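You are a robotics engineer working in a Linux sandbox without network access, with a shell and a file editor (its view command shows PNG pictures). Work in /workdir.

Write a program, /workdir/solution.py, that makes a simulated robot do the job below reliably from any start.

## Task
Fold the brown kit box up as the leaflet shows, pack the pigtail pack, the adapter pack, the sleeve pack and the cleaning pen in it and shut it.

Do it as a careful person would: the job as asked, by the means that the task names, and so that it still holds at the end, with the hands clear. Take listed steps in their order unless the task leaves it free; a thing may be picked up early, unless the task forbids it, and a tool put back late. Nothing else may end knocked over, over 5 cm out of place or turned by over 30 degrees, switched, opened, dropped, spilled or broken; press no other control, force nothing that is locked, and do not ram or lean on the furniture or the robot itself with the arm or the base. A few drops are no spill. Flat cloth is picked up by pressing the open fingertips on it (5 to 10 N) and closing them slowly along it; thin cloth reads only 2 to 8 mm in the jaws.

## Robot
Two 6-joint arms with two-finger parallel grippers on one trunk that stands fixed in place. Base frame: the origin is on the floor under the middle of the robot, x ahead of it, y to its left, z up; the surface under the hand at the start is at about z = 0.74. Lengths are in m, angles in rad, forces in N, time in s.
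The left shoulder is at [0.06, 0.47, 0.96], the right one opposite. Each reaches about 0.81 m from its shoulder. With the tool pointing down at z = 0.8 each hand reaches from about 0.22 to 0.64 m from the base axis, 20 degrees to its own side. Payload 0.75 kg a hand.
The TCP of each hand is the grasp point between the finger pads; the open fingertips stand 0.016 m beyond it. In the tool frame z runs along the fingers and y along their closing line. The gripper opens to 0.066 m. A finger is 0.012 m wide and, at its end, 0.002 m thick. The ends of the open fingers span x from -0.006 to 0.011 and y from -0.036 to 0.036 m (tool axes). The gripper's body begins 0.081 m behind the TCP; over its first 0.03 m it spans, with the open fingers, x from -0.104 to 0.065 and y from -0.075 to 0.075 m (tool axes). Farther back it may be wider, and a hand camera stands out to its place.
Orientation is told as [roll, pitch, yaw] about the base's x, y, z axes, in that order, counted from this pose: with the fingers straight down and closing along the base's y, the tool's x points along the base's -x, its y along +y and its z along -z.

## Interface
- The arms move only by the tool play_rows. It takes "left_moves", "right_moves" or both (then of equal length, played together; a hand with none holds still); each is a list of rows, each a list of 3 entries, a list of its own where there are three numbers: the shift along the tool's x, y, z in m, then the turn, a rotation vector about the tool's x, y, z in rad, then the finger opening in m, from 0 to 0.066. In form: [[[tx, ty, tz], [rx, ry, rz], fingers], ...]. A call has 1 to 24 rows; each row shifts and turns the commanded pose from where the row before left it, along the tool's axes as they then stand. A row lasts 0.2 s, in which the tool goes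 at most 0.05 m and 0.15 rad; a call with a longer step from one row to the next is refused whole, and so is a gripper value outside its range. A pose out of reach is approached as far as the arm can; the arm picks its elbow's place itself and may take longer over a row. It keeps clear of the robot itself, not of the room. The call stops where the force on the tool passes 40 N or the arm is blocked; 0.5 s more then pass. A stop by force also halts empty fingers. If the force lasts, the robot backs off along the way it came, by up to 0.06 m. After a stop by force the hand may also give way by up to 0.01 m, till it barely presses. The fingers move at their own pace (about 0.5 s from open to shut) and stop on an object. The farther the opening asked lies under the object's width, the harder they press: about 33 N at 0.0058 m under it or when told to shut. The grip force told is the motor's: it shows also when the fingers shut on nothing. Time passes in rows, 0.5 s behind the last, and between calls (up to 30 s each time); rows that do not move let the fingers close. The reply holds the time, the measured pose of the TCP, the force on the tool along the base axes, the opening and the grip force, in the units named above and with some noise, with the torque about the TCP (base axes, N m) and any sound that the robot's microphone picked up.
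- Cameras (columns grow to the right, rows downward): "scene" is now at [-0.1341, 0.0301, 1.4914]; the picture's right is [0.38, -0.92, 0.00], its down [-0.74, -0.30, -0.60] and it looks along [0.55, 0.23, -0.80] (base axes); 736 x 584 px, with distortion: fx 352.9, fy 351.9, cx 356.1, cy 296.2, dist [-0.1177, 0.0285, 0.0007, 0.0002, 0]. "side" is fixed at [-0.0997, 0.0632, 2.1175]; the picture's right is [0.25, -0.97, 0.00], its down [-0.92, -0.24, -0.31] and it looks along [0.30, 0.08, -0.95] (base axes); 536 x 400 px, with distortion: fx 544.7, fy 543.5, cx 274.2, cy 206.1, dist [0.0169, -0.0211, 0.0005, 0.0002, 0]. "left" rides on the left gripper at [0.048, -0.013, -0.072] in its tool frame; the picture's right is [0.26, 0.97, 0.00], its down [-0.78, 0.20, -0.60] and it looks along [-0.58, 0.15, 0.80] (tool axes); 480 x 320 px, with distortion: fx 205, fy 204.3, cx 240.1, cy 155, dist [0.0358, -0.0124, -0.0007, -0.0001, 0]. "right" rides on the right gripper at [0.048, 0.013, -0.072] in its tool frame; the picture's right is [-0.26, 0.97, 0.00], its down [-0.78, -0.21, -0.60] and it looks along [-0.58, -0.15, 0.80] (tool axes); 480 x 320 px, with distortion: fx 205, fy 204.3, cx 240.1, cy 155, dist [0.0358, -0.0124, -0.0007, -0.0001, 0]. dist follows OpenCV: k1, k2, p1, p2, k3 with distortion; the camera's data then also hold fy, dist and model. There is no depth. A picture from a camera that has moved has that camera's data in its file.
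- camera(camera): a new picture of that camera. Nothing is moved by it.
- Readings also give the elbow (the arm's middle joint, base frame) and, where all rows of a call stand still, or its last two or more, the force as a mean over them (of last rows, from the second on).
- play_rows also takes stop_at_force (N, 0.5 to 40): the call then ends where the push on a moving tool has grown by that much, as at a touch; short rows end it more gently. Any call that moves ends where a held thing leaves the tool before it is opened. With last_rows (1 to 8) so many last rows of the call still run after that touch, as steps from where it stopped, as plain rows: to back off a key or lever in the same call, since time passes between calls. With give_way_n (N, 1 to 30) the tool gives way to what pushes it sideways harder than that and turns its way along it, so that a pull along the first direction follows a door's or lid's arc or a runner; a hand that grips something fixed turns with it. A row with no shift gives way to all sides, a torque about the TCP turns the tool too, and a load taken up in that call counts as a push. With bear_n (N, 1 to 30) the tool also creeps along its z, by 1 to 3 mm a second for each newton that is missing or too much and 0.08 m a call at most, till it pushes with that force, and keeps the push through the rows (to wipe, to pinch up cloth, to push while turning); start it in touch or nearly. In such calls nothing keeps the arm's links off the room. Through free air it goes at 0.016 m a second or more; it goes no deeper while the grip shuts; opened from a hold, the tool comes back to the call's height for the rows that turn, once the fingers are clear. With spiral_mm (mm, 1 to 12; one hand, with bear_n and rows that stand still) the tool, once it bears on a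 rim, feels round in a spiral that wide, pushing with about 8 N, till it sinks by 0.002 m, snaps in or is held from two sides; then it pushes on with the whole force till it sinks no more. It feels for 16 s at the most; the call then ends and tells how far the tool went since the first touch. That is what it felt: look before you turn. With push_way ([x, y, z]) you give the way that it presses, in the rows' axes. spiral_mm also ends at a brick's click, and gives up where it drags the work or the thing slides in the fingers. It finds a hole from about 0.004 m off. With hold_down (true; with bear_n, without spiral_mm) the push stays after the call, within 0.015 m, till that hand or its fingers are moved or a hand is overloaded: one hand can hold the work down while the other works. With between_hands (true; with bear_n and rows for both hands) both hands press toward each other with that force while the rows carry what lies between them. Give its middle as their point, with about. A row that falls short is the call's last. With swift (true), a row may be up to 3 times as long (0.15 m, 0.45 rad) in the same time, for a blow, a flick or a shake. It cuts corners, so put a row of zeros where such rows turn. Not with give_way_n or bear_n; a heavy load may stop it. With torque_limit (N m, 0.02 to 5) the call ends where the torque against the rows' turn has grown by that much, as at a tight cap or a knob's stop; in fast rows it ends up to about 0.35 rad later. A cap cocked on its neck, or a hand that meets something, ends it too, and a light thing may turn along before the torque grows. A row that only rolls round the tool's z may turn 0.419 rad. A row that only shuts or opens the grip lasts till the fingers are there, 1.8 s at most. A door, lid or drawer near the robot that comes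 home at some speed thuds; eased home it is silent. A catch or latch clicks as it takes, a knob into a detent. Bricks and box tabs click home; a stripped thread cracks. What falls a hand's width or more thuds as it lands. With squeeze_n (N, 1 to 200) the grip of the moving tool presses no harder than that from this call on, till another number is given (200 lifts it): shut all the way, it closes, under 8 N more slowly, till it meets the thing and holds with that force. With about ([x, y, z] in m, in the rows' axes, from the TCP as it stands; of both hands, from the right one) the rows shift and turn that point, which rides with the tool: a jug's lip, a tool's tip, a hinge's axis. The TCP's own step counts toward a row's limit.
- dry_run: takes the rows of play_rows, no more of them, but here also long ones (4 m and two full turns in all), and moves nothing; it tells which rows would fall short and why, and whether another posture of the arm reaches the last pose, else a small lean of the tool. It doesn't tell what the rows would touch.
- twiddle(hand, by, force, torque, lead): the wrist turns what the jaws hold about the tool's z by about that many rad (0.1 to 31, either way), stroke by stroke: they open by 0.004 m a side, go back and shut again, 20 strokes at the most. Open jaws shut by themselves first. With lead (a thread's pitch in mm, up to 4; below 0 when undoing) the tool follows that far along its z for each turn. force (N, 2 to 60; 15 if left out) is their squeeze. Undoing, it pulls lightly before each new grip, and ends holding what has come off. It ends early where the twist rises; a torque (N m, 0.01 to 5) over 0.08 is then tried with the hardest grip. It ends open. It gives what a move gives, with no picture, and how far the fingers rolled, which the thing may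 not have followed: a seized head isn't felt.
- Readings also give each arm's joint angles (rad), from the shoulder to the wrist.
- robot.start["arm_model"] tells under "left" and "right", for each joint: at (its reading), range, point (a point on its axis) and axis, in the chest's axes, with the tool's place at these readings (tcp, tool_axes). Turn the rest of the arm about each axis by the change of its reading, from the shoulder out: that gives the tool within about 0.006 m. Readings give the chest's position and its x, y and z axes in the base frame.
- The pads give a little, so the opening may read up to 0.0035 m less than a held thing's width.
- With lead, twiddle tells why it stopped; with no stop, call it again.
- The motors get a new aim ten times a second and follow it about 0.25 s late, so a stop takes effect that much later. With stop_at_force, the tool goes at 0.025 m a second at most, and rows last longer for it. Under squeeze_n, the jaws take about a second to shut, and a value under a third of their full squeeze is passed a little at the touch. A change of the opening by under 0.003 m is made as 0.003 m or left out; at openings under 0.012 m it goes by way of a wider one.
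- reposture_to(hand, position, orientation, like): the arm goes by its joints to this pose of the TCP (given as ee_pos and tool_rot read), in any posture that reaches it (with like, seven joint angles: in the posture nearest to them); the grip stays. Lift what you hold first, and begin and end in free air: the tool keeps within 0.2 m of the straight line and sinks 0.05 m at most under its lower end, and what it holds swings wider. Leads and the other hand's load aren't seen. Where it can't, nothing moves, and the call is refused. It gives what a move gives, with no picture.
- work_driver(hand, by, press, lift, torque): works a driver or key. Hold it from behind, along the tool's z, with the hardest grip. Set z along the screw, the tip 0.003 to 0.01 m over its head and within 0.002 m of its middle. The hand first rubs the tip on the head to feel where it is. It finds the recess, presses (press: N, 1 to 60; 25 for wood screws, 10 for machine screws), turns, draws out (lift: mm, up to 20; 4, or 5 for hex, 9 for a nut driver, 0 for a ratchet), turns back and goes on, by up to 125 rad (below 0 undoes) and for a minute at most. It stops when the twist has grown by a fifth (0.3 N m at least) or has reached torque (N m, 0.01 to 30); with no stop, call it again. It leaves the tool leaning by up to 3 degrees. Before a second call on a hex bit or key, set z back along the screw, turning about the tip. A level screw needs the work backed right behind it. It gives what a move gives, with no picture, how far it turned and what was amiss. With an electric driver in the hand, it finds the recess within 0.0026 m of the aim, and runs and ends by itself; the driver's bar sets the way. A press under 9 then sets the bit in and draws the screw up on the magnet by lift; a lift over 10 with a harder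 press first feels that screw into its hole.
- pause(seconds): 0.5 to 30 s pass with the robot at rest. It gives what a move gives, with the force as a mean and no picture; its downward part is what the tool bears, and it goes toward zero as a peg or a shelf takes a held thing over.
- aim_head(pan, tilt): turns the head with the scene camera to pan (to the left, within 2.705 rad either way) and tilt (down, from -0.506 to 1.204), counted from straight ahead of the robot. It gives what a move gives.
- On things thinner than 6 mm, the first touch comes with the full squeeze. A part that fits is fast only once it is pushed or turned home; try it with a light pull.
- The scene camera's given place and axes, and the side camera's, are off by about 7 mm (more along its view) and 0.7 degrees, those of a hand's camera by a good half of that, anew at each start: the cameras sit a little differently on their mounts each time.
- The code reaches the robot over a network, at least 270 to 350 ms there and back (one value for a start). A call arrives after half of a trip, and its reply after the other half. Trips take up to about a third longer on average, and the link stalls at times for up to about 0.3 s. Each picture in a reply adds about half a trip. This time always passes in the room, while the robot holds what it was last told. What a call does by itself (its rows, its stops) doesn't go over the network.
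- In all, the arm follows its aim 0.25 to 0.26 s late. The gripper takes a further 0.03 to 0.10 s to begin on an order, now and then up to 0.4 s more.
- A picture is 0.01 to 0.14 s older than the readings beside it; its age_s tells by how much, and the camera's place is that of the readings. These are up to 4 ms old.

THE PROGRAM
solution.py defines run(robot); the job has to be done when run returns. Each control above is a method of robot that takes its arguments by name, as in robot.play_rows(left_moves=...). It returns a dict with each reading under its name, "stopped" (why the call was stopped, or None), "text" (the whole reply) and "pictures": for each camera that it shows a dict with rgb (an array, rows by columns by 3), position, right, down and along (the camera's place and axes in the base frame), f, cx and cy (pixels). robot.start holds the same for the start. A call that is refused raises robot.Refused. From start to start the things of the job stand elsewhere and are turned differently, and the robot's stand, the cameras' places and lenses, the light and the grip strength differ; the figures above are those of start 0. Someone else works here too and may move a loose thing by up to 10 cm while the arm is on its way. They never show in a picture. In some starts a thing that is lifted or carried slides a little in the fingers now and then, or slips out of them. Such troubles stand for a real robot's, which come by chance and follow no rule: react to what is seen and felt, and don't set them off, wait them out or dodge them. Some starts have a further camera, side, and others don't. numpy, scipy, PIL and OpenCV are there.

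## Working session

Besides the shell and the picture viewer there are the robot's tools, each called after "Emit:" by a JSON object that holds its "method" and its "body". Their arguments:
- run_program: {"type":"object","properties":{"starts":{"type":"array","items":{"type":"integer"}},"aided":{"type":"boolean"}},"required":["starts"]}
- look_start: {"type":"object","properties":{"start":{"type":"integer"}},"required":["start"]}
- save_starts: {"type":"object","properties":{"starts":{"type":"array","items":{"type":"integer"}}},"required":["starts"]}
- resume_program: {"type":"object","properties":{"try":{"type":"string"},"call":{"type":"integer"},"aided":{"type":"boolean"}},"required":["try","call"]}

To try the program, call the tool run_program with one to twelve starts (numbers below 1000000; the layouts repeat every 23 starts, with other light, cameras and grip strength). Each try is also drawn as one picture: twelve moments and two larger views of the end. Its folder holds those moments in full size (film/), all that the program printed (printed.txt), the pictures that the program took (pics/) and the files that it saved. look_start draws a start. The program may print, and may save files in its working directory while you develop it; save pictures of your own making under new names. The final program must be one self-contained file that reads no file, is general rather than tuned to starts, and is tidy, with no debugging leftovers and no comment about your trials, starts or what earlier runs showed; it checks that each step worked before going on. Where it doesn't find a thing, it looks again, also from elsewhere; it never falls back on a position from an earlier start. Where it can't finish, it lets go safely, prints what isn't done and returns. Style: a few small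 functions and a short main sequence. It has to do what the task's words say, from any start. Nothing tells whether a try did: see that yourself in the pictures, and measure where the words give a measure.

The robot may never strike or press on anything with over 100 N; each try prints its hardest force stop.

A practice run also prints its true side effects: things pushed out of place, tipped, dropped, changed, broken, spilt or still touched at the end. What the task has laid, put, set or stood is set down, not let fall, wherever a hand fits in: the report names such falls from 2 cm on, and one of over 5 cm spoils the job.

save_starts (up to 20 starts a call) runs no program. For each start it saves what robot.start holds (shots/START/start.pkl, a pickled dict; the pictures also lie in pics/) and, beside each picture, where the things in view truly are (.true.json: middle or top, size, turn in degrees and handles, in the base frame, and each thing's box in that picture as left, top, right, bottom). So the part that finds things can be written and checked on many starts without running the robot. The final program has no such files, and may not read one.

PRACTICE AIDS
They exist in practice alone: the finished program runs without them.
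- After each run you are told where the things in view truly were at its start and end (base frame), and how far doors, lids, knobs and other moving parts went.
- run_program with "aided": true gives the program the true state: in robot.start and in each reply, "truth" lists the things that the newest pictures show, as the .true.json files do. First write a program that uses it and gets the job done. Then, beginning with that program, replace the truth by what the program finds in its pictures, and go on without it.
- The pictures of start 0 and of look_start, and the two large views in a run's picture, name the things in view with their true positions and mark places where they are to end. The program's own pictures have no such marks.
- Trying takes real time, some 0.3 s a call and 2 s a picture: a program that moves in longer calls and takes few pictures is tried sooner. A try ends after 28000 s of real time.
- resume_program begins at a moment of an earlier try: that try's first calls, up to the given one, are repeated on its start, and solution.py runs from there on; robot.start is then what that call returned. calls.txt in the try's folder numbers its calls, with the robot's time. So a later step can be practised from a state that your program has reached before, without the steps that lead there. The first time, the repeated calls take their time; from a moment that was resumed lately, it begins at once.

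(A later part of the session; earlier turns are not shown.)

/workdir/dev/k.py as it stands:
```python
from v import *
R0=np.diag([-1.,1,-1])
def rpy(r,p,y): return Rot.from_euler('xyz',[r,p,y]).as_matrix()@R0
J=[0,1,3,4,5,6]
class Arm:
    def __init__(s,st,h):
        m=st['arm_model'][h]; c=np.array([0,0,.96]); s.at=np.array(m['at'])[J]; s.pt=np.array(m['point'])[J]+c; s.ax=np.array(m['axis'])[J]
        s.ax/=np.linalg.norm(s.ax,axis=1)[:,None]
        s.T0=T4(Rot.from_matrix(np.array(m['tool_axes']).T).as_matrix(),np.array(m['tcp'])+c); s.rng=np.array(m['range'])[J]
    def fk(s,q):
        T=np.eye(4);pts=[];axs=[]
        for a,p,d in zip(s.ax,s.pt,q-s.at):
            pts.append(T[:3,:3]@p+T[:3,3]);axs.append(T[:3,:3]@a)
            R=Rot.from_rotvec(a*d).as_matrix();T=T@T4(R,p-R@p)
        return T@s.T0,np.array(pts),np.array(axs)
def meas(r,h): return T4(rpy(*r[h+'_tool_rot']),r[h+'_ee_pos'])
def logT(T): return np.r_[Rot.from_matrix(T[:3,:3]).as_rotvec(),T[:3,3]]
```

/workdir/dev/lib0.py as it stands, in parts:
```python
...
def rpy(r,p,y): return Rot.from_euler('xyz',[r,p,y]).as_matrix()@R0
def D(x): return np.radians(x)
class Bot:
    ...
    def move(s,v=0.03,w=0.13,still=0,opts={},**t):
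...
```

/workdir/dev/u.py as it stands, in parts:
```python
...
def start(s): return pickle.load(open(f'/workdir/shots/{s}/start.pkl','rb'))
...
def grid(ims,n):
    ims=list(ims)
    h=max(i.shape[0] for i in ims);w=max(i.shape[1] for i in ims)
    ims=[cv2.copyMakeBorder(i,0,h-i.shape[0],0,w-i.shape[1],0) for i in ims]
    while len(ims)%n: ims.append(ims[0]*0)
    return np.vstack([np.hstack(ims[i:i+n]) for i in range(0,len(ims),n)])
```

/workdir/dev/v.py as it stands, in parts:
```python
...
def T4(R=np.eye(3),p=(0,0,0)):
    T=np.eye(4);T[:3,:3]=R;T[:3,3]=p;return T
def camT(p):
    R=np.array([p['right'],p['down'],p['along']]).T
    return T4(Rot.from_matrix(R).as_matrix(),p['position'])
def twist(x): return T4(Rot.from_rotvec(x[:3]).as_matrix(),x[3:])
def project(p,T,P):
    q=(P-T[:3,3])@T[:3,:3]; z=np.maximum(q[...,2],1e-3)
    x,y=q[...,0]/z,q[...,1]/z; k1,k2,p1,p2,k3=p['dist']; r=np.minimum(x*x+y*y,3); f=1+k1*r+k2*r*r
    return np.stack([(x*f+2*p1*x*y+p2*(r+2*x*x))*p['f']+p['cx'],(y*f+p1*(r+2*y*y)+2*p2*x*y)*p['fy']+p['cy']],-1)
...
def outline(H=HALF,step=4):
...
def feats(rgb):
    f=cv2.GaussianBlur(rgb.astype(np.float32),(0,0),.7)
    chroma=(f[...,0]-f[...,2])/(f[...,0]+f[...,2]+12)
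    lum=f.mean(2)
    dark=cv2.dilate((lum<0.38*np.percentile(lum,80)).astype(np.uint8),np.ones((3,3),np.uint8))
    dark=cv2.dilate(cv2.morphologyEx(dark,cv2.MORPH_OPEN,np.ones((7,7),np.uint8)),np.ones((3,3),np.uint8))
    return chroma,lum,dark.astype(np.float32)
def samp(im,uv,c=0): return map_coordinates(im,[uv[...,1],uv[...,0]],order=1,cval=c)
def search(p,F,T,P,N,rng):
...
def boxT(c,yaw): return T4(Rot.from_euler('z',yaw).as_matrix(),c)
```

View /workdir/dev/a.png

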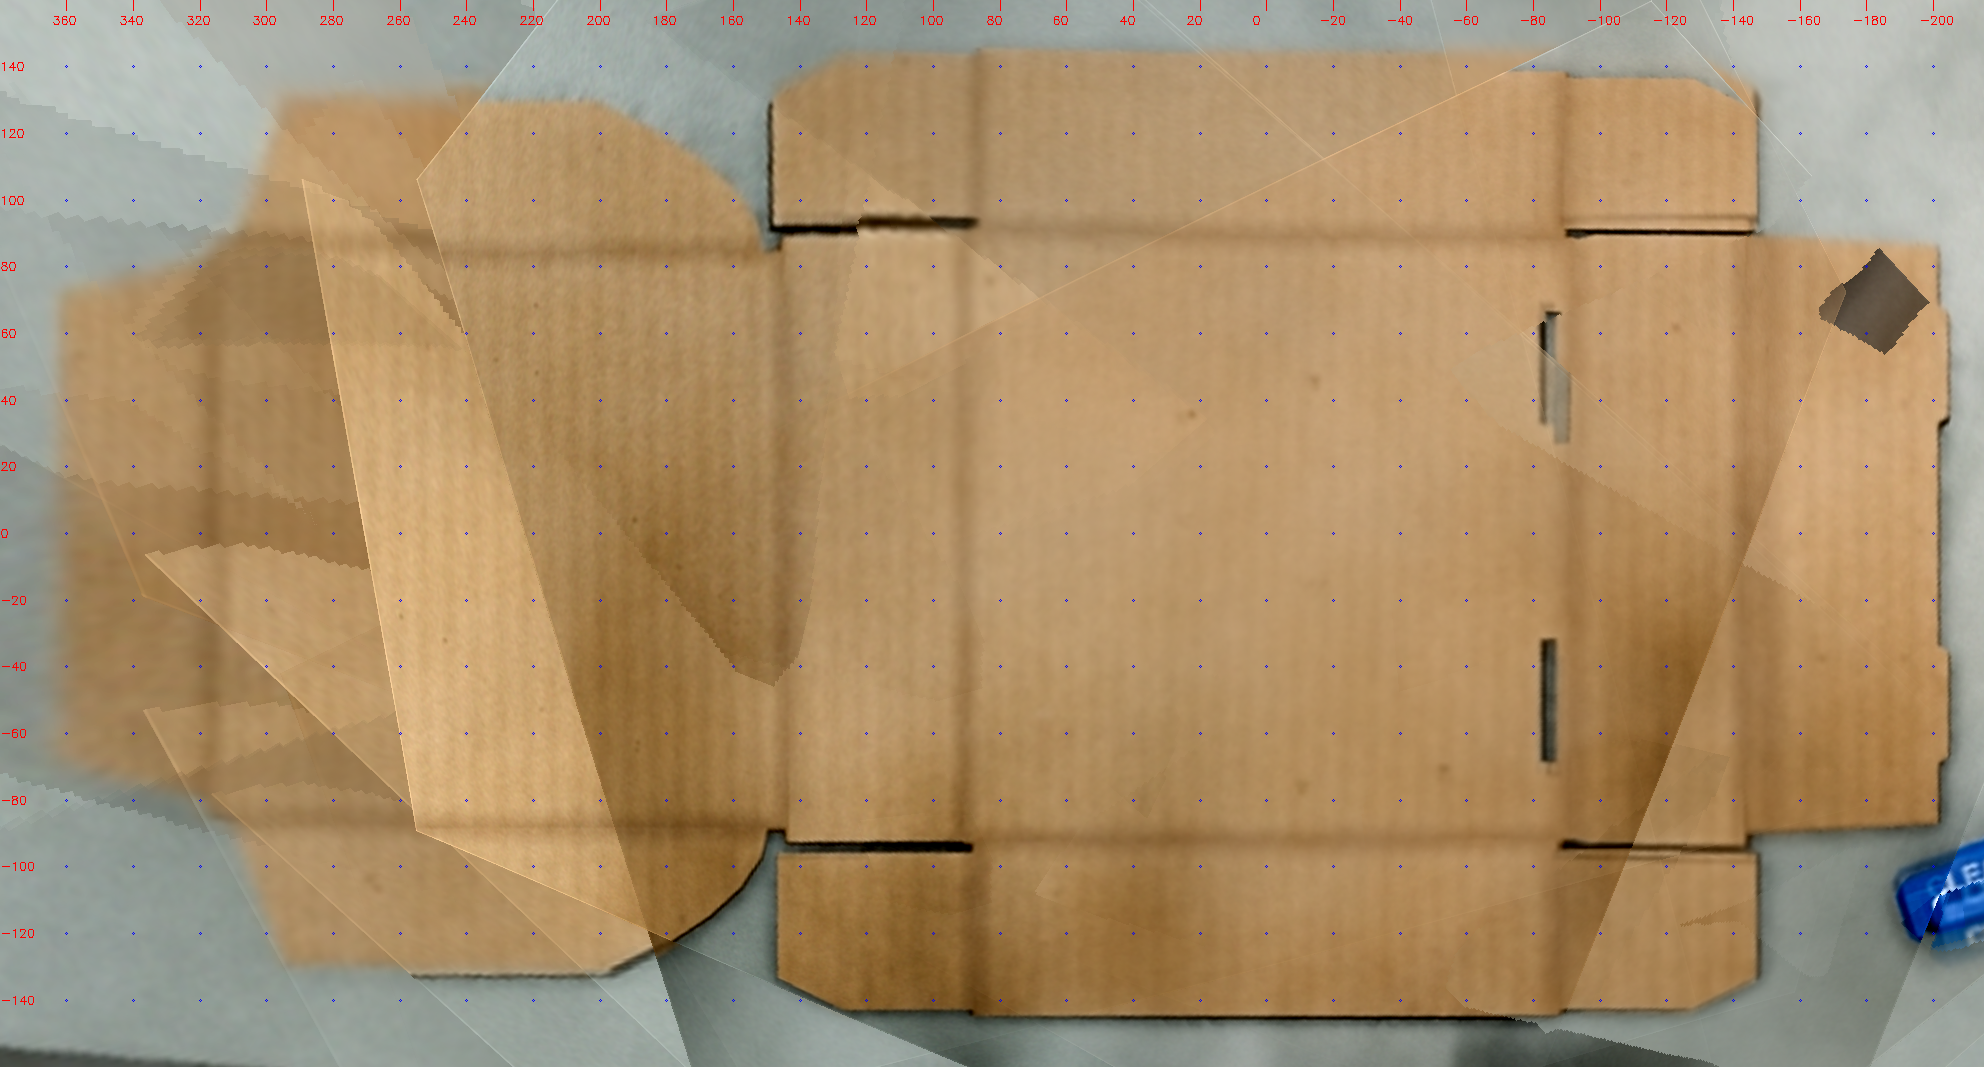

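```bash
cd /workdir/dev; cat >> v.py <<'E'
HALF=[(0,-201.5),(34,-201.5),(34,-204.3),(68,-204.3),(68,-201.5),(87,-201.5),(89,-151.4),(89,-147),(133,-147),(143,-127),(143,-88),(144.7,-88),(144.7,88),(143,88),(143,127),(133,147),(93,147),(88.5,150),(98,154),(108,162),(118,175),(130.5,200),(130.5,295),(88,308),(84,316),(72,362.5),(0,362.5)]
def lines():
    P=[];N=[]
    for s in (1,-1):
        for t in (1,-1):
            for y in np.arange(94,142,4): P.append((s*93,t*y,0));N.append((1,0,0))
        for x in np.arange(36,66,2.5): P.append((s*x,-84.6,0));N.append((0,1,0))
    return np.array(P)/1000,np.array(N,float)
def search2(p,F,T,P,N,rng):
    uv=project(p,T,P); t=project(p,T,P+np.cross([0,0,1],N)*1e-3)-uv
    n=np.c_[t[:,1],-t[:,0]]; n/=np.linalg.norm(n,axis=1)[:,None]+1e-9
    w=abs(((project(p,T,P+N*2e-3)-uv)*n).sum(1))
    s=np.arange(-rng,rng+.01,.5); L=uv[:,None]+s[None,:,None]*n[:,None]; W=(w[:,None]*n)[:,None]; W2=((w+2)[:,None]*n)[:,None]
    R=F[3]; side=np.minimum(samp(R,L-W2),samp(R,L+W2)); mid=(samp(R,L)+samp(R,L-W*.6)+samp(R,L+W*.6))/3
    g=1-mid/(side+1); g[(samp(F[2],L-W2,1)+samp(F[2],L+W2,1))>0]=0
    k=np.clip(g.argmax(1),1,len(s)-2); i=np.arange(len(k))
    a,m,d=g[i,k-1],g[i,k],g[i,k+1]
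    off=s[k]+.5*np.clip(.5*(a-d)/np.minimum(a-2*m+d,-1e-6),-1,1)
    ok=(m>.1)&(a>0)&(d>0)&(m>=a)&(m>=d)&(((P-T[:3,3])@T[:3,2])>.02)
    return ok,uv+off[:,None]*n,n
def refine(p,B,T,rngs=(12,8,5,3,2,2),w=5):
    F=feats(p['rgb'])+(cv2.GaussianBlur(p['rgb'][...,0].astype(np.float32),(0,0),.6),)
    P,N=outline(HALF); P=P@B[:3,:3].T+B[:3,3]; N=N@B[:3,:3].T
    P2,N2=lines(); P2=(P2+[0,0,.0015])@B[:3,:3].T+B[:3,3]; N2=N2@B[:3,:3].T
    T0=T
    for rng in rngs:
        ok,uv,n=search(p,F,T,P+[0,0,.001],N,rng); ok2,uv2,n2=search2(p,F,T,P2,N2,rng)
        Q=np.vstack([P[ok]+[0,0,.001],P2[ok2]]);uv=np.vstack([uv[ok],uv2[ok2]]);n=np.vstack([n[ok],n2[ok2]])
        x0=np.r_[Rot.from_matrix(T0[:3,:3].T@T[:3,:3]).as_rotvec(),T0[:3,:3].T@(T[:3,3]-T0[:3,3])]
        f=lambda x:np.r_[((project(p,T@twist(x),Q)-uv)*n).sum(1),(x+x0)*w]
        r=least_squares(f,np.zeros(6),loss='soft_l1' if rng>5 else 'cauchy',f_scale=max(rng/6,.5)); T=T@twist(r.x)
    return T,r,Q,uv
E
cat > y.py <<'E'
from k import *
out=pickle.load(open('fits7.pkl','rb')); st=start(7)
B=boxT([.398,.134,.7415],np.radians(4.4))
for h in ('left','right'):
    A=Arm(st,h); D=[]
    ks=[k for k in range(len(out)) if out[k][0]==h]
    def pred(k,x):
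        r=out[k][3]; q=np.array(r[h+'_joint angles'])[J]; M=meas(r,h)
        mount=np.linalg.inv(M)@camT(r['pictures'][h])
        return A.fk(q+x[:6])[0]@np.linalg.inv(A.fk(q)[0])@M@mount@twist(x[6:12])
    fit={k:out[k][1:3] for k in ks}
    for it in range(3):
        def res(x):
            o=[]
            for k in ks:
                e=logT(np.linalg.inv(fit[k][0])@pred(k,x)); C=np.linalg.inv(fit[k][1])*.5+np.diag([.005]*3+[.002]*3)**2
                o.append(np.linalg.solve(np.linalg.cholesky(C),e))
            return np.r_[np.concatenate(o),x[6:9]/.007,x[9:]/.003]
        x=least_squares(res,np.zeros(12),loss='cauchy',f_scale=2).x
        print(h,np.degrees(x[:9]).round(2),(x[9:]*1000).round(1))
        for k in ks:
            T,r,Q,uv=refine(out[k][3]['pictures'][h],B,pred(k,x),w=30); fit[k]=(T,r.jac.T@r.jac,len(Q),np.sqrt(np.median(r.fun**2)))
    qp=None
    for k in ks:
        r=out[k][3]; q=np.array(r[h+'_joint angles'])[J]; P=pred(k,x);T=fit[k][0]; F,pts,axs=A.fk(q)
        Jv=np.cross(axs,P[:3,3]-pts)
        de=np.linalg.solve(np.c_[axs,Jv].T,np.r_[Rot.from_matrix(T[:3,:3]@P[:3,:3].T).as_rotvec(),T[:3,3]-P[:3,3]])
        print(k,fit[k][2],'%.2f'%fit[k][3],'q',q.round(2),'moved',np.sign((q-qp).round(2)).astype(int) if qp is not None else '','res',np.degrees(de).round(1),((T-P)[:3,3]*1000).round(1)); qp=q
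    pickle.dump(x,open(h+'7.pkl','wb'))
E
python3 y.py
```

```text
left [-1.23 -1.78  1.12  4.51 -0.99  1.57 -0.03  0.25  0.19] [ 0.  -0.8 -0.3]
left [-1.29 -1.57  0.89  4.47 -0.8   1.72  0.1   0.19  0.15] [-0.5 -0.1 -0.2]
left [-1.29 -1.57  0.89  4.47 -0.8   1.72  0.1   0.19  0.15] [-0.5 -0.1 -0.2]
2 235 0.24 q [0.78 0.35 1.41 0.3  1.69 0.77] moved  res [-0.5 -0.5  0.6  0.  -0.1 -0.9] [1.3 4.4 0.6]
3 206 0.33 q [0.46 0.06 1.99 0.16 1.41 0.4 ] moved [-1 -1  1 -1 -1 -1] res [-0.3  0.5 -0.8 -0.2  0.5 -0.5] [3.3 0.9 0.7]
4 261 0.26 q [0.94 0.63 1.1  0.27 1.62 0.92] moved [ 1  1 -1  1  1  1] res [-0.2 -0.4  0.6  0.2 -0.2 -0.4] [0.4 2.1 0.7]
5 148 0.19 q [0.87 0.38 1.75 0.   1.02 0.87] moved [-1 -1  1 -1 -1 -1] res [ 0.4  0.2 -0.2 -0.1 -0.1  0.6] [-1.3 -2.6 -0.8]
6 226 0.25 q [0.99 0.33 1.92 0.   0.9  0.99] moved [ 1 -1  1  0 -1  1] res [-0.1 -0.3 -0.1  0.5  0.3 -0.7] [-0.3  0.1  2.5]
7 181 0.18 q [0.74 0.23 2.17 0.   0.75 0.05] moved [-1 -1  1  0 -1 -1] res [ 0.4  0.  -0.6  0.2  1.   0.4] [-0.5 -3.3  2.5]
8 195 0.22 q [ 0.52  0.18  2.08  0.01  0.9  -1.05] moved [-1 -1 -1  1  1 -1] res [ 0.1  0.   0.   0.1 -0.   0.5] [-0.9 -0.9 -0.4]
9 148 0.10 q [ 0.46  0.38  1.98  0.65  0.69 -1.61] moved [-1  1 -1  1 -1 -1] res [-0.5  0.1  0.4  0.7  0.2 -1.1] [-0.8  3.3 -2.3]
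10 157 0.24 q [0.72 0.45 1.58 0.34 0.9  2.1 ] moved [ 1  1 -1 -1  1  1] res [-0.2 -0.2  0.4  0.4 -0.2 -0.6] [-0.2  1.5 -0.4]
11 206 0.15 q [0.86 0.52 1.35 0.   1.26 2.43] moved [ 1  1 -1 -1  1  1] res [-0.   0.3 -0.4  0.1  0.2 -0.1] [ 0.8 -0.8 -0.5]
12 191 0.22 q [ 0.86  0.52  1.4  -0.09  1.12  3.05] moved [ 0  0  1 -1 -1  1] res [-0.  -0.1  0.1  0.1 -0.2 -0. ] [ 0.   0.3 -0. ]
13 195 0.23 q [ 0.85  0.52  1.41 -0.09  1.1   3.06] moved [-1  0  1  0 -1  0] res [-0.   0.   0.   0.1 -0.1 -0. ] [ 0.2  0.1 -0.3]
14 212 0.14 q [0.89 0.29 1.77 0.43 1.03 0.64] moved [ 1 -1  1  1 -1 -1] res [ 0.3 -0.2  0.3 -0.2 -0.5  0.3] [-1.7 -0.4 -0.9]
15 289 0.20 q [0.84 0.54 0.92 0.13 2.19 0.3 ] moved [-1  1 -1 -1  1 -1] res [ 0.1 -1.1  2.  -0.4 -1.3 -0. ] [-2.7  1.9 -1.8]
16 229 0.24 q [0.84 0.55 0.92 0.13 2.19 0.3 ] moved [ 0  1 -1  0  1  0] res [ 0.1 -0.7  1.3 -0.3 -0.9 -0. ] [-1.6  1.4 -1.2]
17 204 0.20 q [0.84 0.55 0.91 0.13 2.2  0.3 ] moved [ 0  0 -1  0  0  0] res [ 0.1 -0.4  0.8 -0.3 -0.6  0. ] [-1.4  0.5 -1. ]
18 188 0.17 q [0.84 0.55 0.91 0.13 2.2  0.3 ] moved [0 0 0 0 0 0] res [ 0.3  1.  -1.  -0.3  0.4  0.3] [ 0.5 -3.7 -2.9]
right [ 2.31 -0.54  1.17 -3.63 -3.39  5.81 -0.47  0.23  0.11] [ 7.8 -3.2 -8.4]
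right [ 2.16 -0.46  1.11 -3.51 -3.61  5.58 -0.23  0.17  0.06] [ 7.  -2.7 -8.6]
right [ 2.16 -0.46  1.11 -3.51 -3.6   5.57 -0.22  0.17  0.06] [ 7.  -2.7 -8.6]
19 207 0.13 q [1.02 0.76 0.8  0.3  1.76 1.05] moved  res [ 0.1 -0.8  1.5 -0.  -0.9 -0.4] [-1.7 -1.6 -0.7]
20 214 0.14 q [1.08 0.65 1.21 0.19 1.01 1.  ] moved [ 1 -1  1 -1 -1 -1] res [-0.1 -0.   0.  -0.1  0.   0. ] [ 0.6 -0.3  0.2]
21 108 0.15 q [ 1.05  0.59  1.41 -0.    1.16  1.05] moved [-1 -1  1 -1  1  1] res [ 0.2  0.3 -0.5 -0.3  0.5  0.5] [-0.7  1.5 -0.9]
22 234 0.12 q [ 0.91  0.49  1.44 -0.    1.22 -0.14] moved [-1 -1  1  0  1 -1] res [ 0.1  0.1 -0.6  0.   0.7  0.3] [-0.2  1.4  2.1]
23 259 0.20 q [ 0.92  0.71  1.19 -0.    1.24 -0.65] moved [ 1  1 -1  0  1 -1] res [-0.1  0.1 -0.2  0.2  0.3 -0.1] [ 0.5 -0.   0.8]
24 216 0.16 q [ 0.92  0.78  1.19  0.26  0.9  -0.79] moved [ 0  1  0  1 -1 -1] res [-0.3 -0.  -0.   0.3 -0.  -0.6] [ 2.4 -1.3  0.2]
25 105 0.15 q [0.98 1.01 0.84 0.45 0.82 0.74] moved [ 1  1 -1  1 -1  1] res [ 0.7  0.9 -2.8 -2.4  1.6  4. ] [-1.8  7.9  4.2]
26 104 0.11 q [0.98 1.   0.83 0.43 0.87 2.35] moved [ 0 -1 -1 -1  1  1] res [-0.2 -0.6  1.3  0.6 -0.7 -0.8] [ 0.5 -2.7  0.3]
27 161 0.28 q [0.93 0.87 1.05 0.25 0.71 3.  ] moved [-1 -1  1 -1 -1  1] res [ 0.3 -0.2  0.3 -0.8 -0.3  0.7] [-1.8  0.4  0.6]
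28 186 0.12 q [1.14 0.73 1.48 0.33 0.42 1.06] moved [ 1 -1  1  1 -1 -1] res [-0.   0.3 -0.3 -0.4 -0.2  0.3] [ 1.3  0.9 -1.5]
29 211 0.14 q [1.04 0.64 1.05 0.17 1.64 0.73] moved [-1 -1 -1 -1  1 -1] res [ 0.2 -0.1  0.5 -0.1 -0.5  0.1] [-1.8  0.4 -1.7]
30 167 0.13 q [1.04 0.65 1.04 0.17 1.64 0.73] moved [0 0 0 0 1 0] res [ 0.2  0.4 -0.5 -0.   0.4  0.3] [-1.3  1.8 -0.6]
31 170 0.15 q [1.04 0.65 1.04 0.17 1.64 0.73] moved [0 0 0 0 0 0] res [ 0.3  0.1 -0.1 -0.1 -0.   0.3] [-1.7  1.2 -0.9]
32 168 0.16 q [1.04 0.65 1.04 0.16 1.64 0.73] moved [0 0 0 0 0 0] res [ 0.4  0.1 -0.1 -0.3  0.   0.5] [-2.5  1.6 -0.6]
```

```bash
cd /workdir/dev; cat > x.py <<'E'
from k import *
L=pickle.load(open('../runs/004_start7/log.pkl','rb'))
ims=[]
for h in ('left','right'):
    m=np.max([r['pictures'][h]['rgb'] for r in L[3:] if h in r['pictures'] and r[h+'_grip_width']>.065],0)
    g=((m/255.)**.45*255).astype(np.uint8)[:,:,::-1]
    ims.append(cv2.resize(g[70:250,90:390],None,fx=3.2,fy=3.2,interpolation=cv2.INTER_CUBIC))
for h in ('left','right'):
    m=[r['pictures'][h]['rgb'] for r in L[3:] if h in r['pictures'] and r[h+'_grip_width']<.001][0]
    g=((m/255.)**.45*255).astype(np.uint8)[:,:,::-1]
    ims.append(cv2.resize(g,None,fx=2,fy=2,interpolation=cv2.INTER_CUBIC))
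cv2.imwrite('a.png',grid(ims,2))
for s in range(6):
    print(s,[(p['f'],p['cx'],p['cy'],p['rgb'].shape) for p in start(s)['pictures'].values()])
    st=start(s)
    print(logT(np.linalg.inv(meas(st,'left'))@camT(st['pictures']['left'])))
E
python3 x.py
```

```text
0 [(352.9, 356.1, 296.2, (584, 736, 3)), (205.0, 240.1, 155.0, (320, 480, 3)), (205.0, 240.1, 155.0, (320, 480, 3)), (544.7, 274.2, 206.1, (400, 536, 3))]
[-0.545  -0.4184  1.2648  0.0487 -0.0133 -0.0717]
1 [(359.2, 356.1, 296.2, (584, 736, 3)), (205.0, 240.1, 155.0, (320, 480, 3)), (205.0, 240.1, 155.0, (320, 480, 3)), (515.9, 274.2, 206.1, (400, 536, 3))]
[-0.5433 -0.4181  1.2625  0.048  -0.0132 -0.0718]
2 [(349.8, 356.1, 296.2, (584, 736, 3)), (205.0, 240.1, 155.0, (320, 480, 3)), (205.0, 240.1, 155.0, (320, 480, 3)), (544.7, 274.2, 206.1, (400, 536, 3))]
[-0.5442 -0.4183  1.2649  0.0489 -0.0128 -0.0716]
3 [(356.5, 356.1, 296.2, (584, 736, 3)), (205.0, 240.1, 155.0, (320, 480, 3)), (205.0, 240.1, 155.0, (320, 480, 3)), (544.7, 274.2, 206.1, (400, 536, 3))]
[-0.5443 -0.4201  1.264   0.0485 -0.0133 -0.0716]
4 [(349.0, 356.1, 296.2, (584, 736, 3)), (205.0, 240.1, 155.0, (320, 480, 3)), (205.0, 240.1, 155.0, (320, 480, 3)), (544.7, 274.2, 206.1, (400, 536, 3))]
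[-0.5437 -0.4177  1.2661  0.0476 -0.0122 -0.0719]
5 [(387.3, 356.1, 296.2, (584, 736, 3)), (205.0, 240.1, 155.0, (320, 480, 3)), (205.0, 240.1, 155.0, (320, 480, 3)), (544.7, 274.2, 206.1, (400, 536, 3))]
[-0.5435 -0.4198  1.2655  0.0477 -0.0133 -0.0717]
```

View /workdir/dev/a.png

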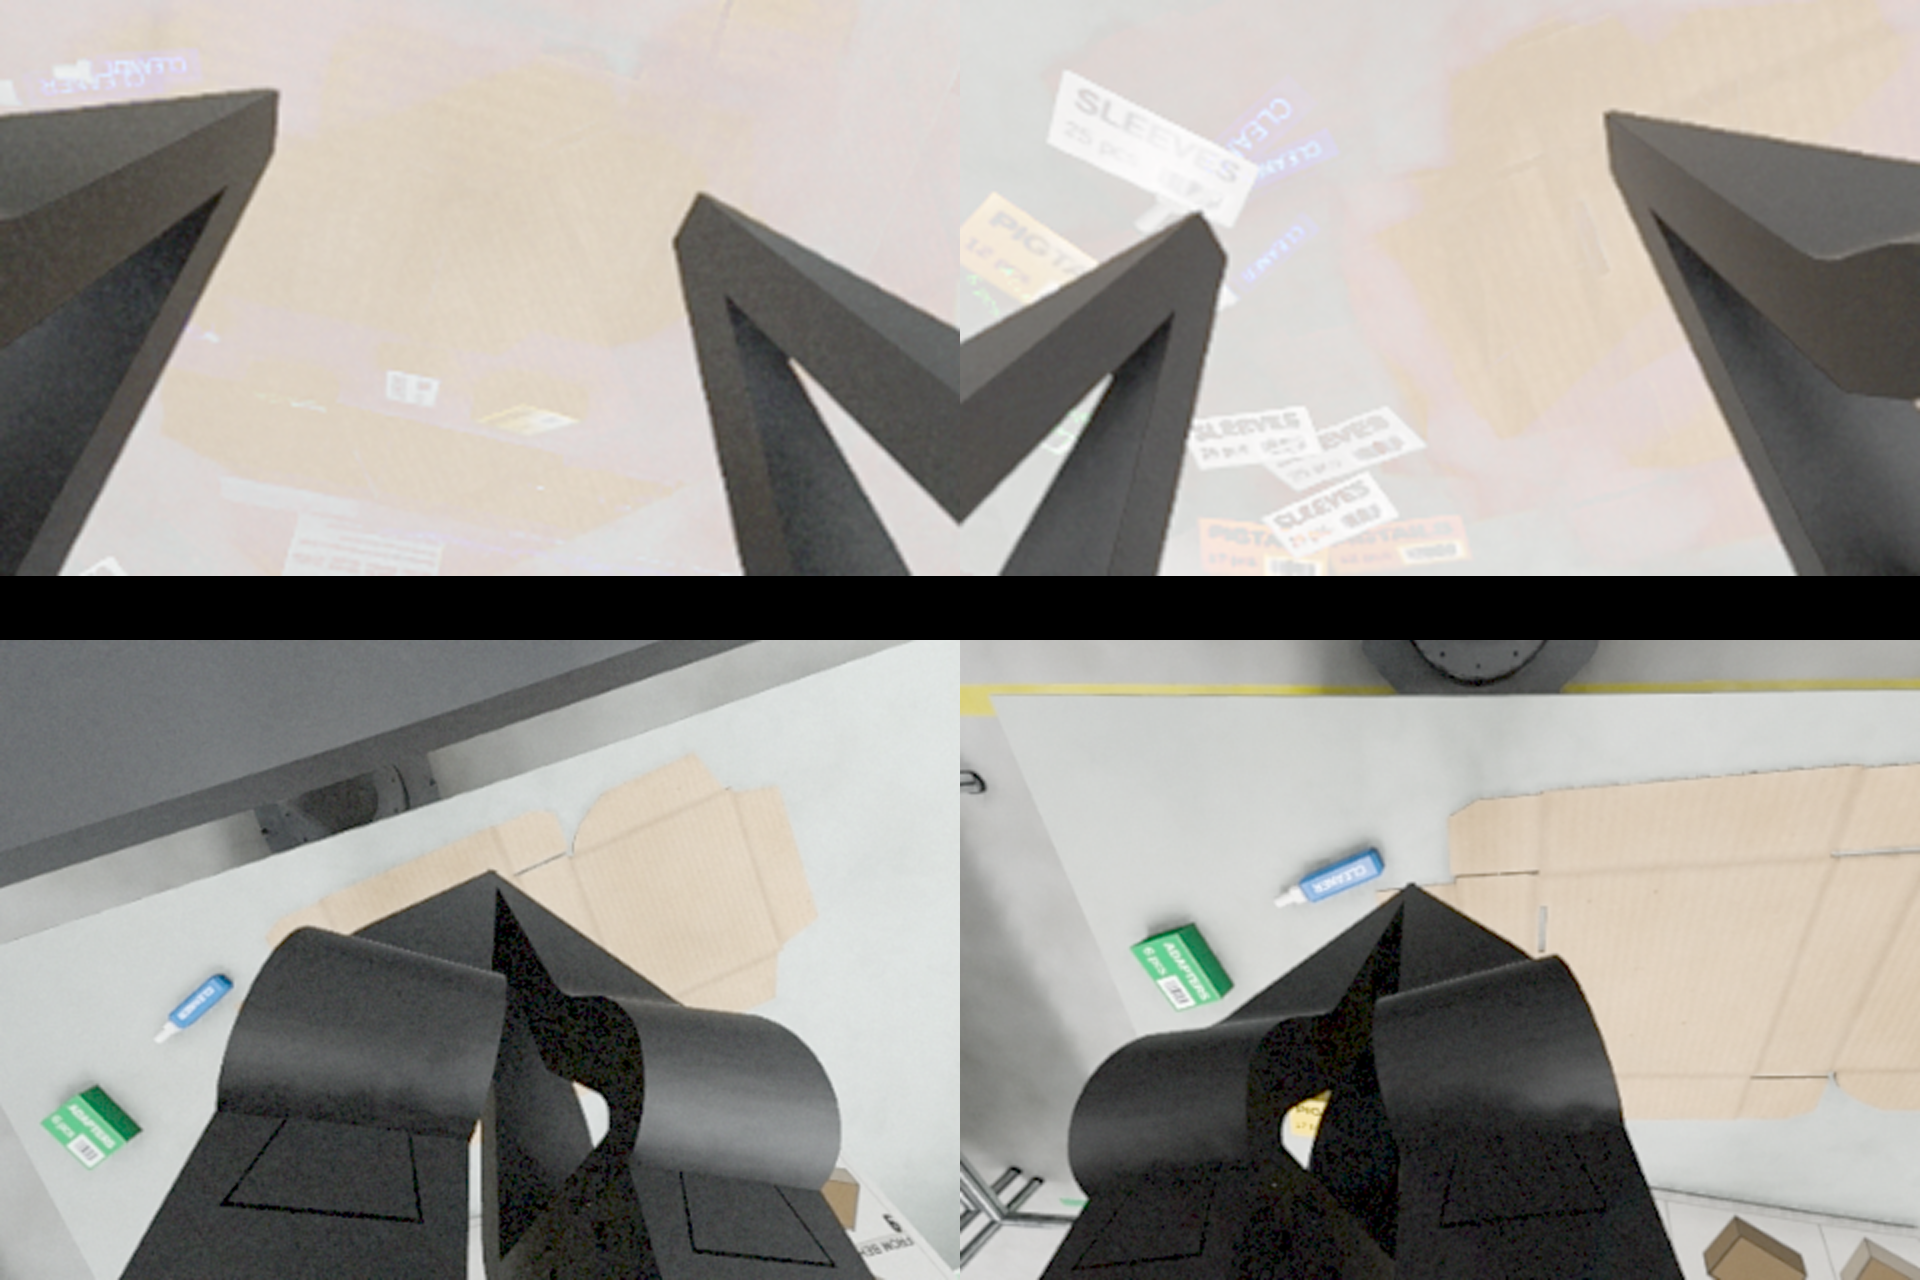

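```bash
cd /workdir/dev; cat > x.py <<'E'
from k import *
def corners(p,rgb,mount,C):
    lum=cv2.resize(rgb.astype(np.float32).mean(2),None,fx=4,fy=4,interpolation=cv2.INTER_CUBIC)
    out=[]
    for c in C:
        uv=project(p,mount,np.array([c,c+[0,0,.01]*np.ones(3)]))
        u0,v0=(uv[0]*4).astype(int); W=lum[v0-100:v0+100,u0-100:u0+100]
        lo,hi=np.percentile(W,[3,60])
        m=cv2.morphologyEx((W<lo+.35*(hi-lo)).astype(np.uint8),cv2.MORPH_OPEN,np.ones((3,3)))
        v,u=np.nonzero(m); P=np.c_[u+u0-100+.5,v+v0-100+.5]/4-.5
        d=np.array([-np.sign(c[1])*.6,-.8]); k=np.argmax(P@d); out.append(P[k])
    return np.array(out)
C=np.array([[.005,-.034,.016],[.005,.034,.016]])
res=[];ims=[]
for s in range(23):
    st=start(s)
    for h in('left','right'):
        p=st['pictures'][h]; mount=np.linalg.inv(meas(st,h))@camT(p)
        uv=corners(p,p['rgb'],mount,C)
        r=least_squares(lambda x:(project(p,mount,C+x)-uv).ravel(),np.zeros(3))
        res.append(np.r_[r.x*1000,np.linalg.norm(r.fun),h=='left'])
res=np.array(res); print(res.round(1))
g=res[res[:,3]<2.5]
for h in(0,1): print(np.median(g[g[:,4]==h],0),g[g[:,4]==h].mean(0),g[g[:,4]==h].std(0))
E
python3 x.py
```

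```text
[[  5.3  -2.2  -1.1   0.8   1. ]
 [  1.3  -8.3  13.    8.2   0. ]
 [  1.6  -0.3   1.2   0.1   1. ]
 [ -0.5   0.5   2.1   0.6   0. ]
 [ -0.6   1.2   7.8   0.1   1. ]
 [  0.1  -9.1   7.7   1.1   0. ]
 [  8.3  -0.7   2.7   2.1   1. ]
 [  4.9  -6.8  17.3   9.5   0. ]
 [ -2.    2.3   9.2   1.    1. ]
 [  4.6  -0.7   1.9   0.9   0. ]
 [ -0.1  -1.1   8.3   0.7   1. ]
 [ -2.8  -3.9   6.8   0.8   0. ]
 [ -2.4  -1.3   6.1   0.2   1. ]
 [ -0.4  -1.5   7.3   0.9   0. ]
 [  0.9   1.6   6.8   0.1   1. ]
 [  3.1  -7.8  11.2  16.5   0. ]
 [ -1.8  -1.9  -0.3   0.9   1. ]
 [  0.4  -1.6   4.9   0.5   0. ]
 [  2.4   1.7   3.9   0.4   1. ]
 [  2.2   0.    4.    0.3   0. ]
 [  7.8   0.3  -3.1   0.1   1. ]
 [ -2.5   4.3   6.8   1.    0. ]
 [ -2.5  -3.2   5.    0.5   1. ]
 [  1.4  -4.   17.5  16.7   0. ]
 [  2.1  -2.5   5.1   1.2   1. ]
 [  2.9  -0.2  -1.6   0.8   0. ]
 [  8.7  -1.3   1.5   0.3   1. ]
 [ -3.7  -6.3  24.9  13.6   0. ]
 [  0.7   2.8   4.5   0.3   1. ]
 [-10.6  -9.4  21.6   5.    0. ]
 [  4.7   0.2   3.1   0.8   1. ]
 [  1.5  -2.9  -1.    0.2   0. ]
 [  9.8  -0.7  -4.8   0.4   1. ]
 [  5.9   0.3   3.3   0.1   0. ]
 [  5.4   0.8   3.7   1.    1. ]
 [ -1.    0.5   5.3   0.4   0. ]
 [  4.7   6.   -0.8   0.2   1. ]
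 [-15.4  -9.2  26.6   6.4   0. ]
 [ -2.1   1.3   8.7   0.6   1. ]
 [  0.4   2.    3.3   1.4   0. ]
 [  1.2   0.1   7.1   0.1   1. ]
 [ -6.4  -1.1  21.1   4.2   0. ]
 [ -1.6  -2.1  -3.1   0.    1. ]
 [  1.7  -0.4  -3.8   0.2   0. ]
 [ -0.9   0.2   2.9   0.6   1. ]
 [  1.    0.4   1.6   1.2   0. ]]
[ 0.3963 -0.1773  3.3452  0.7822  0.    ] [ 0.9039 -0.8115  3.2479  0.6877  0.    ] [2.2952 2.8795 3.3373 0.3973 0.    ]
[1.2284 0.058  3.6807 0.4128 1.    ] [2.1572 0.0569 3.2304 0.5429 1.    ] [3.8317 2.0165 3.9308 0.4835 0.    ]
```

```bash
cd /workdir; cat > dev/e3.py <<'E'
def tool(az,tilt,spin=0):
    ax=np.array([np.sin(D(az)),-np.cos(D(az)),0])
    return Rot.from_rotvec(ax*D(tilt)).as_matrix()@rpy(0,0,D(spin))
def run(robot):
    b=Bot(robot); log=[]
    import io,contextlib
    def mv(tag,pic=None,**k):
        with contextlib.redirect_stdout(io.StringIO()): r=dict(b.move(**k))
        r['cmd']=dict(b.cmd); r['tag']=tag
        if pic: r['pictures']=robot.camera(camera=pic)['pictures']
        log.append(r)
    PL,PR=np.array([.38,.25,.83]),np.array([.38,.0,.83]); RL,RR=tool(-60,15,0),tool(60,30,0)
    mv('go',left=(PL,RL,.066),right=(PR,RR,.066))
    for ax in range(3):
        for d in list(range(0,31,3))+list(range(27,-31,-3))+list(range(-27,1,3)):
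            e=np.eye(3)[ax]*d/1000
            mv('lin%d'%ax,left=(PL+e,RL,.066),right=(PR+e,RR,.066))
    for i in range(3): mv('still',left=(PL,RL,.066),right=(PR,RR,.066),still=10)
    mv('go',right=(PR+[0,-.2,.1],RR,.066),left=([.30,.2,.83],tool(0,0,0),.066))
    for i,z in enumerate(list(np.arange(.78,.715,-.004))+list(np.arange(.72,.785,.004))):
        mv('press',pic='left' if i%2==0 else None,left=([.30,.2,z],tool(0,0,0),.066))
    pickle.dump(log,open('log.pkl','wb'))
E
cat dev/lib0.py dev/e3.py > solution.py
```

```text
(no output)
```

Emit:
{"method": "run_program", "body": {"starts": [7]}}

```text
start 7: the program ran to its end; ended at 183 s after 179 calls; force stops 2, the hardest at 46 N; side effects: none; picture: runs/005_start7/film.png
truly, at the start (base frame, m): brown kit box middle [0.398, 0.134, 0.741], turned 4.0 degrees; pigtail pack middle [0.546, -0.128, 0.75], turned 83.0 degrees; brown kit box inside top [0.398, 0.136, 0.743], turned 4.0 degrees; adapter pack middle [0.391, -0.226, 0.751], turned 18.0 degrees; sleeve pack middle [0.463, -0.126, 0.749], turned 102.0 degrees; cleaning pen middle [0.318, -0.105, 0.749], turned -67.0 degrees; brown kit box left side middle [0.28, 0.125, 0.741], turned to 0.0 degrees (shut 90.0, open 0.0); brown kit box inner wall middle [0.411, -0.043, 0.741], turned to -0.0 degrees (shut 90.0, open 0.0); brown kit box left back ear middle [0.271, 0.242, 0.741], turned to 0.0 degrees (shut 90.0, open 0.0); brown kit box back wall middle [0.389, 0.252, 0.741], turned to -0.0 degrees (shut 90.0, open 0.0); brown kit box left front ear middle [0.289, 0.008, 0.741], turned to -0.0 degrees (shut 90.0, open 0.0); brown kit box wall top middle [0.409, -0.013, 0.741], turned to -0.0 degrees (shut 90.0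, open 0.0); brown kit box front wall middle [0.407, 0.016, 0.741], turned to -0.0 degrees (shut 90.0, open 0.0); brown kit box right side middle [0.515, 0.143, 0.741], turned to 0.0 degrees (shut 90.0, open 0.0); brown kit box right back ear middle [0.506, 0.261, 0.741], turned to 0.0 degrees (shut 90.0, open 0.0); brown kit box left lid wing middle [0.272, 0.36, 0.741], turned to 0.0 degrees (shut 90.0, open 0.0)
truly, at the end (base frame, m): brown kit box middle [0.399, 0.134, 0.742], turned 5.0 degrees; pigtail pack middle [0.546, -0.128, 0.75], turned 83.0 degrees; brown kit box inside top [0.399, 0.135, 0.743], turned 5.0 degrees; adapter pack middle [0.391, -0.226, 0.751], turned 18.0 degrees; sleeve pack middle [0.463, -0.126, 0.749], turned 102.0 degrees; cleaning pen middle [0.318, -0.105, 0.749], turned -67.0 degrees; brown kit box left back ear middle [0.272, 0.241, 0.742], turned to -0.0 degrees (shut 90.0, open 0.0); brown kit box left side middle [0.281, 0.124, 0.742], turned to 0.0 degrees (shut 90.0, open 0.0); brown kit box back wall middle [0.389, 0.252, 0.741], turned to -0.0 degrees (shut 90.0, open 0.0); brown kit box left lid wing middle [0.272, 0.359, 0.742], turned to 0.0 degrees (shut 90.0, open 0.0); brown kit box lid middle [0.38, 0.364, 0.741], turned to 0.0 degrees (shut 90.0, open 0.0); brown kit box left front ear middle [0.291, 0.007, 0.742], turned to 0.0 degrees (shut 90.0, open 0.0); brown kit box front wall middle [0.409, 0.016, 0.742], turned to 0.0 degrees (shut 90.0, open 0.0); brown kit box right back ear middle [0.507, 0.261, 0.742], turned to 0.0 degrees (shut 90.0, open 0.0); brown kit box right side middle [0.517, 0.143, 0.741], turned to -0.0 degrees (shut 90.0, open 0.0); brown kit box inner wall middle [0.413, -0.043,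 0.742], turned to 0.0 degrees (shut 90.0, open 0.0)
truly, parts that move: brown kit box left side turns from 90 (shut) to 0 (open) degrees: 0 at the start, 0 to 0 on the way, 0 at the end; brown kit box inner wall turns from 90 (shut) to 0 (open) degrees: -0 at the start, -0 to -0 on the way, 0 at the end; brown kit box left back ear turns from 90 (shut) to 0 (open) degrees: 0 at the start, 0 to 0 on the way, -0 at the end; brown kit box back wall turns from 90 (shut) to 0 (open) degrees: -0 at the start, -0 to -0 on the way, -0 at the end; brown kit box left front ear turns from 90 (shut) to 0 (open) degrees: -0 at the start, -0 to -0 on the way, 0 at the end; brown kit box wall top turns from 90 (shut) to 0 (open) degrees: -0 at the start, -0 to -0 on the way, 0 at the end; brown kit box front wall turns from 90 (shut) to 0 (open) degrees: -0 at the start, -0 to -0 on the way, 0 at the end; brown kit box right side turns from 90 (shut) to 0 (open) degrees: 0 at the start, 0 to 0 on the way, -0 at the end
```

```bash
cd /workdir/dev; cat >> k.py <<'E'
def ik(A,T,q):
    q=q.copy()
    for i in range(30):
        F,pts,axs=A.fk(q); e=np.r_[Rot.from_matrix(T[:3,:3]@F[:3,:3].T).as_rotvec(),T[:3,3]-F[:3,3]]
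        if abs(e).max()<1e-6: break
        Jm=np.c_[axs,np.cross(axs,F[:3,3]-pts)].T
        q+=np.clip(np.linalg.solve(Jm.T@Jm+1e-5*np.eye(6),Jm.T@e),-.3,.3)
    return q
E
cat > x.py <<'E'
from k import *
import matplotlib; matplotlib.use('Agg'); import matplotlib.pyplot as plt
L=pickle.load(open('../runs/005_start7/log.pkl','rb')); st=start(7)
fig,ax=plt.subplots(4,2,figsize=(19,13))
for c,h in enumerate(('left','right')):
    A=Arm(st,h); Q=[];QC=[];P=[];PC=[];F=[]
    for r in L:
        if r['tag'] in('press',) or (r['tag']=='go' and Q): continue
        q=np.array(r[h+'_joint angles'])[J]; q=ik(A,meas(r,h),q); Q.append(q);QC.append(ik(A,T4(r['cmd'][h][1],r['cmd'][h][0]),q)); P.append(r[h+'_ee_pos']);PC.append(r['cmd'][h][0]);F.append(r[h+'_force'])
    Q,QC,P,PC,F=map(np.array,(Q,QC,P,PC,F))
    for i,col in enumerate('rgb'):
        ax[0,c].plot((P-PC[0])[:,i]*1000,col+'.-');ax[0,c].plot((PC-PC[0])[:,i]*1000,col+'--'); ax[3,c].plot(F[:,i],col)
    for i,col in enumerate('rgbcmy'):
        ax[1,c].plot((Q-QC[0])[:,i]*1000,col+'.-');ax[1,c].plot((QC-QC[0])[:,i]*1000,col+'--');ax[2,c].plot((QC-Q)[:,i]*1000,col)
for a in ax.ravel(): a.grid()
plt.tight_layout();plt.savefig('a.png')
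A=Arm(st,'left');x=pickle.load(open('left7.pkl','rb'));h='left'
B=boxT([.398,.134,.7415],np.radians(4.4))
for r in L:
    if r['tag']!='press': continue
    q=np.array(r[h+'_joint angles'])[J];M=meas(r,h); Tt=A.fk(q+x[:6])[0]@np.linalg.inv(A.fk(q)[0])@M
    s=''
    if r['pictures']:
        mount=np.linalg.inv(M)@camT(r['pictures'][h])@twist(x[6:12]); T,res,Q,uv=refine(r['pictures'][h],B,Tt@mount,w=30); V=T@np.linalg.inv(mount); s=(V[:3,3]*1000).round(1),np.degrees(Rot.from_matrix(V[:3,:3]@Tt[:3,:3].T).as_rotvec()).round(1)
    print(round(r['cmd'][h][0][2]*1000),(M[:3,3]*1000).round(1),(Tt[:3,3]*1000).round(1),r['left_force'],s,r['stopped'])
print(Tt)
E
python3 x.py
```

```text
Traceback (most recent call last):
  File "/workdir/dev/x.py", line 2, in <module>
    import matplotlib; matplotlib.use('Agg'); import matplotlib.pyplot as plt
    ^^^^^^^^^^^^^^^^^
ModuleNotFoundError: No module named 'matplotlib'
```

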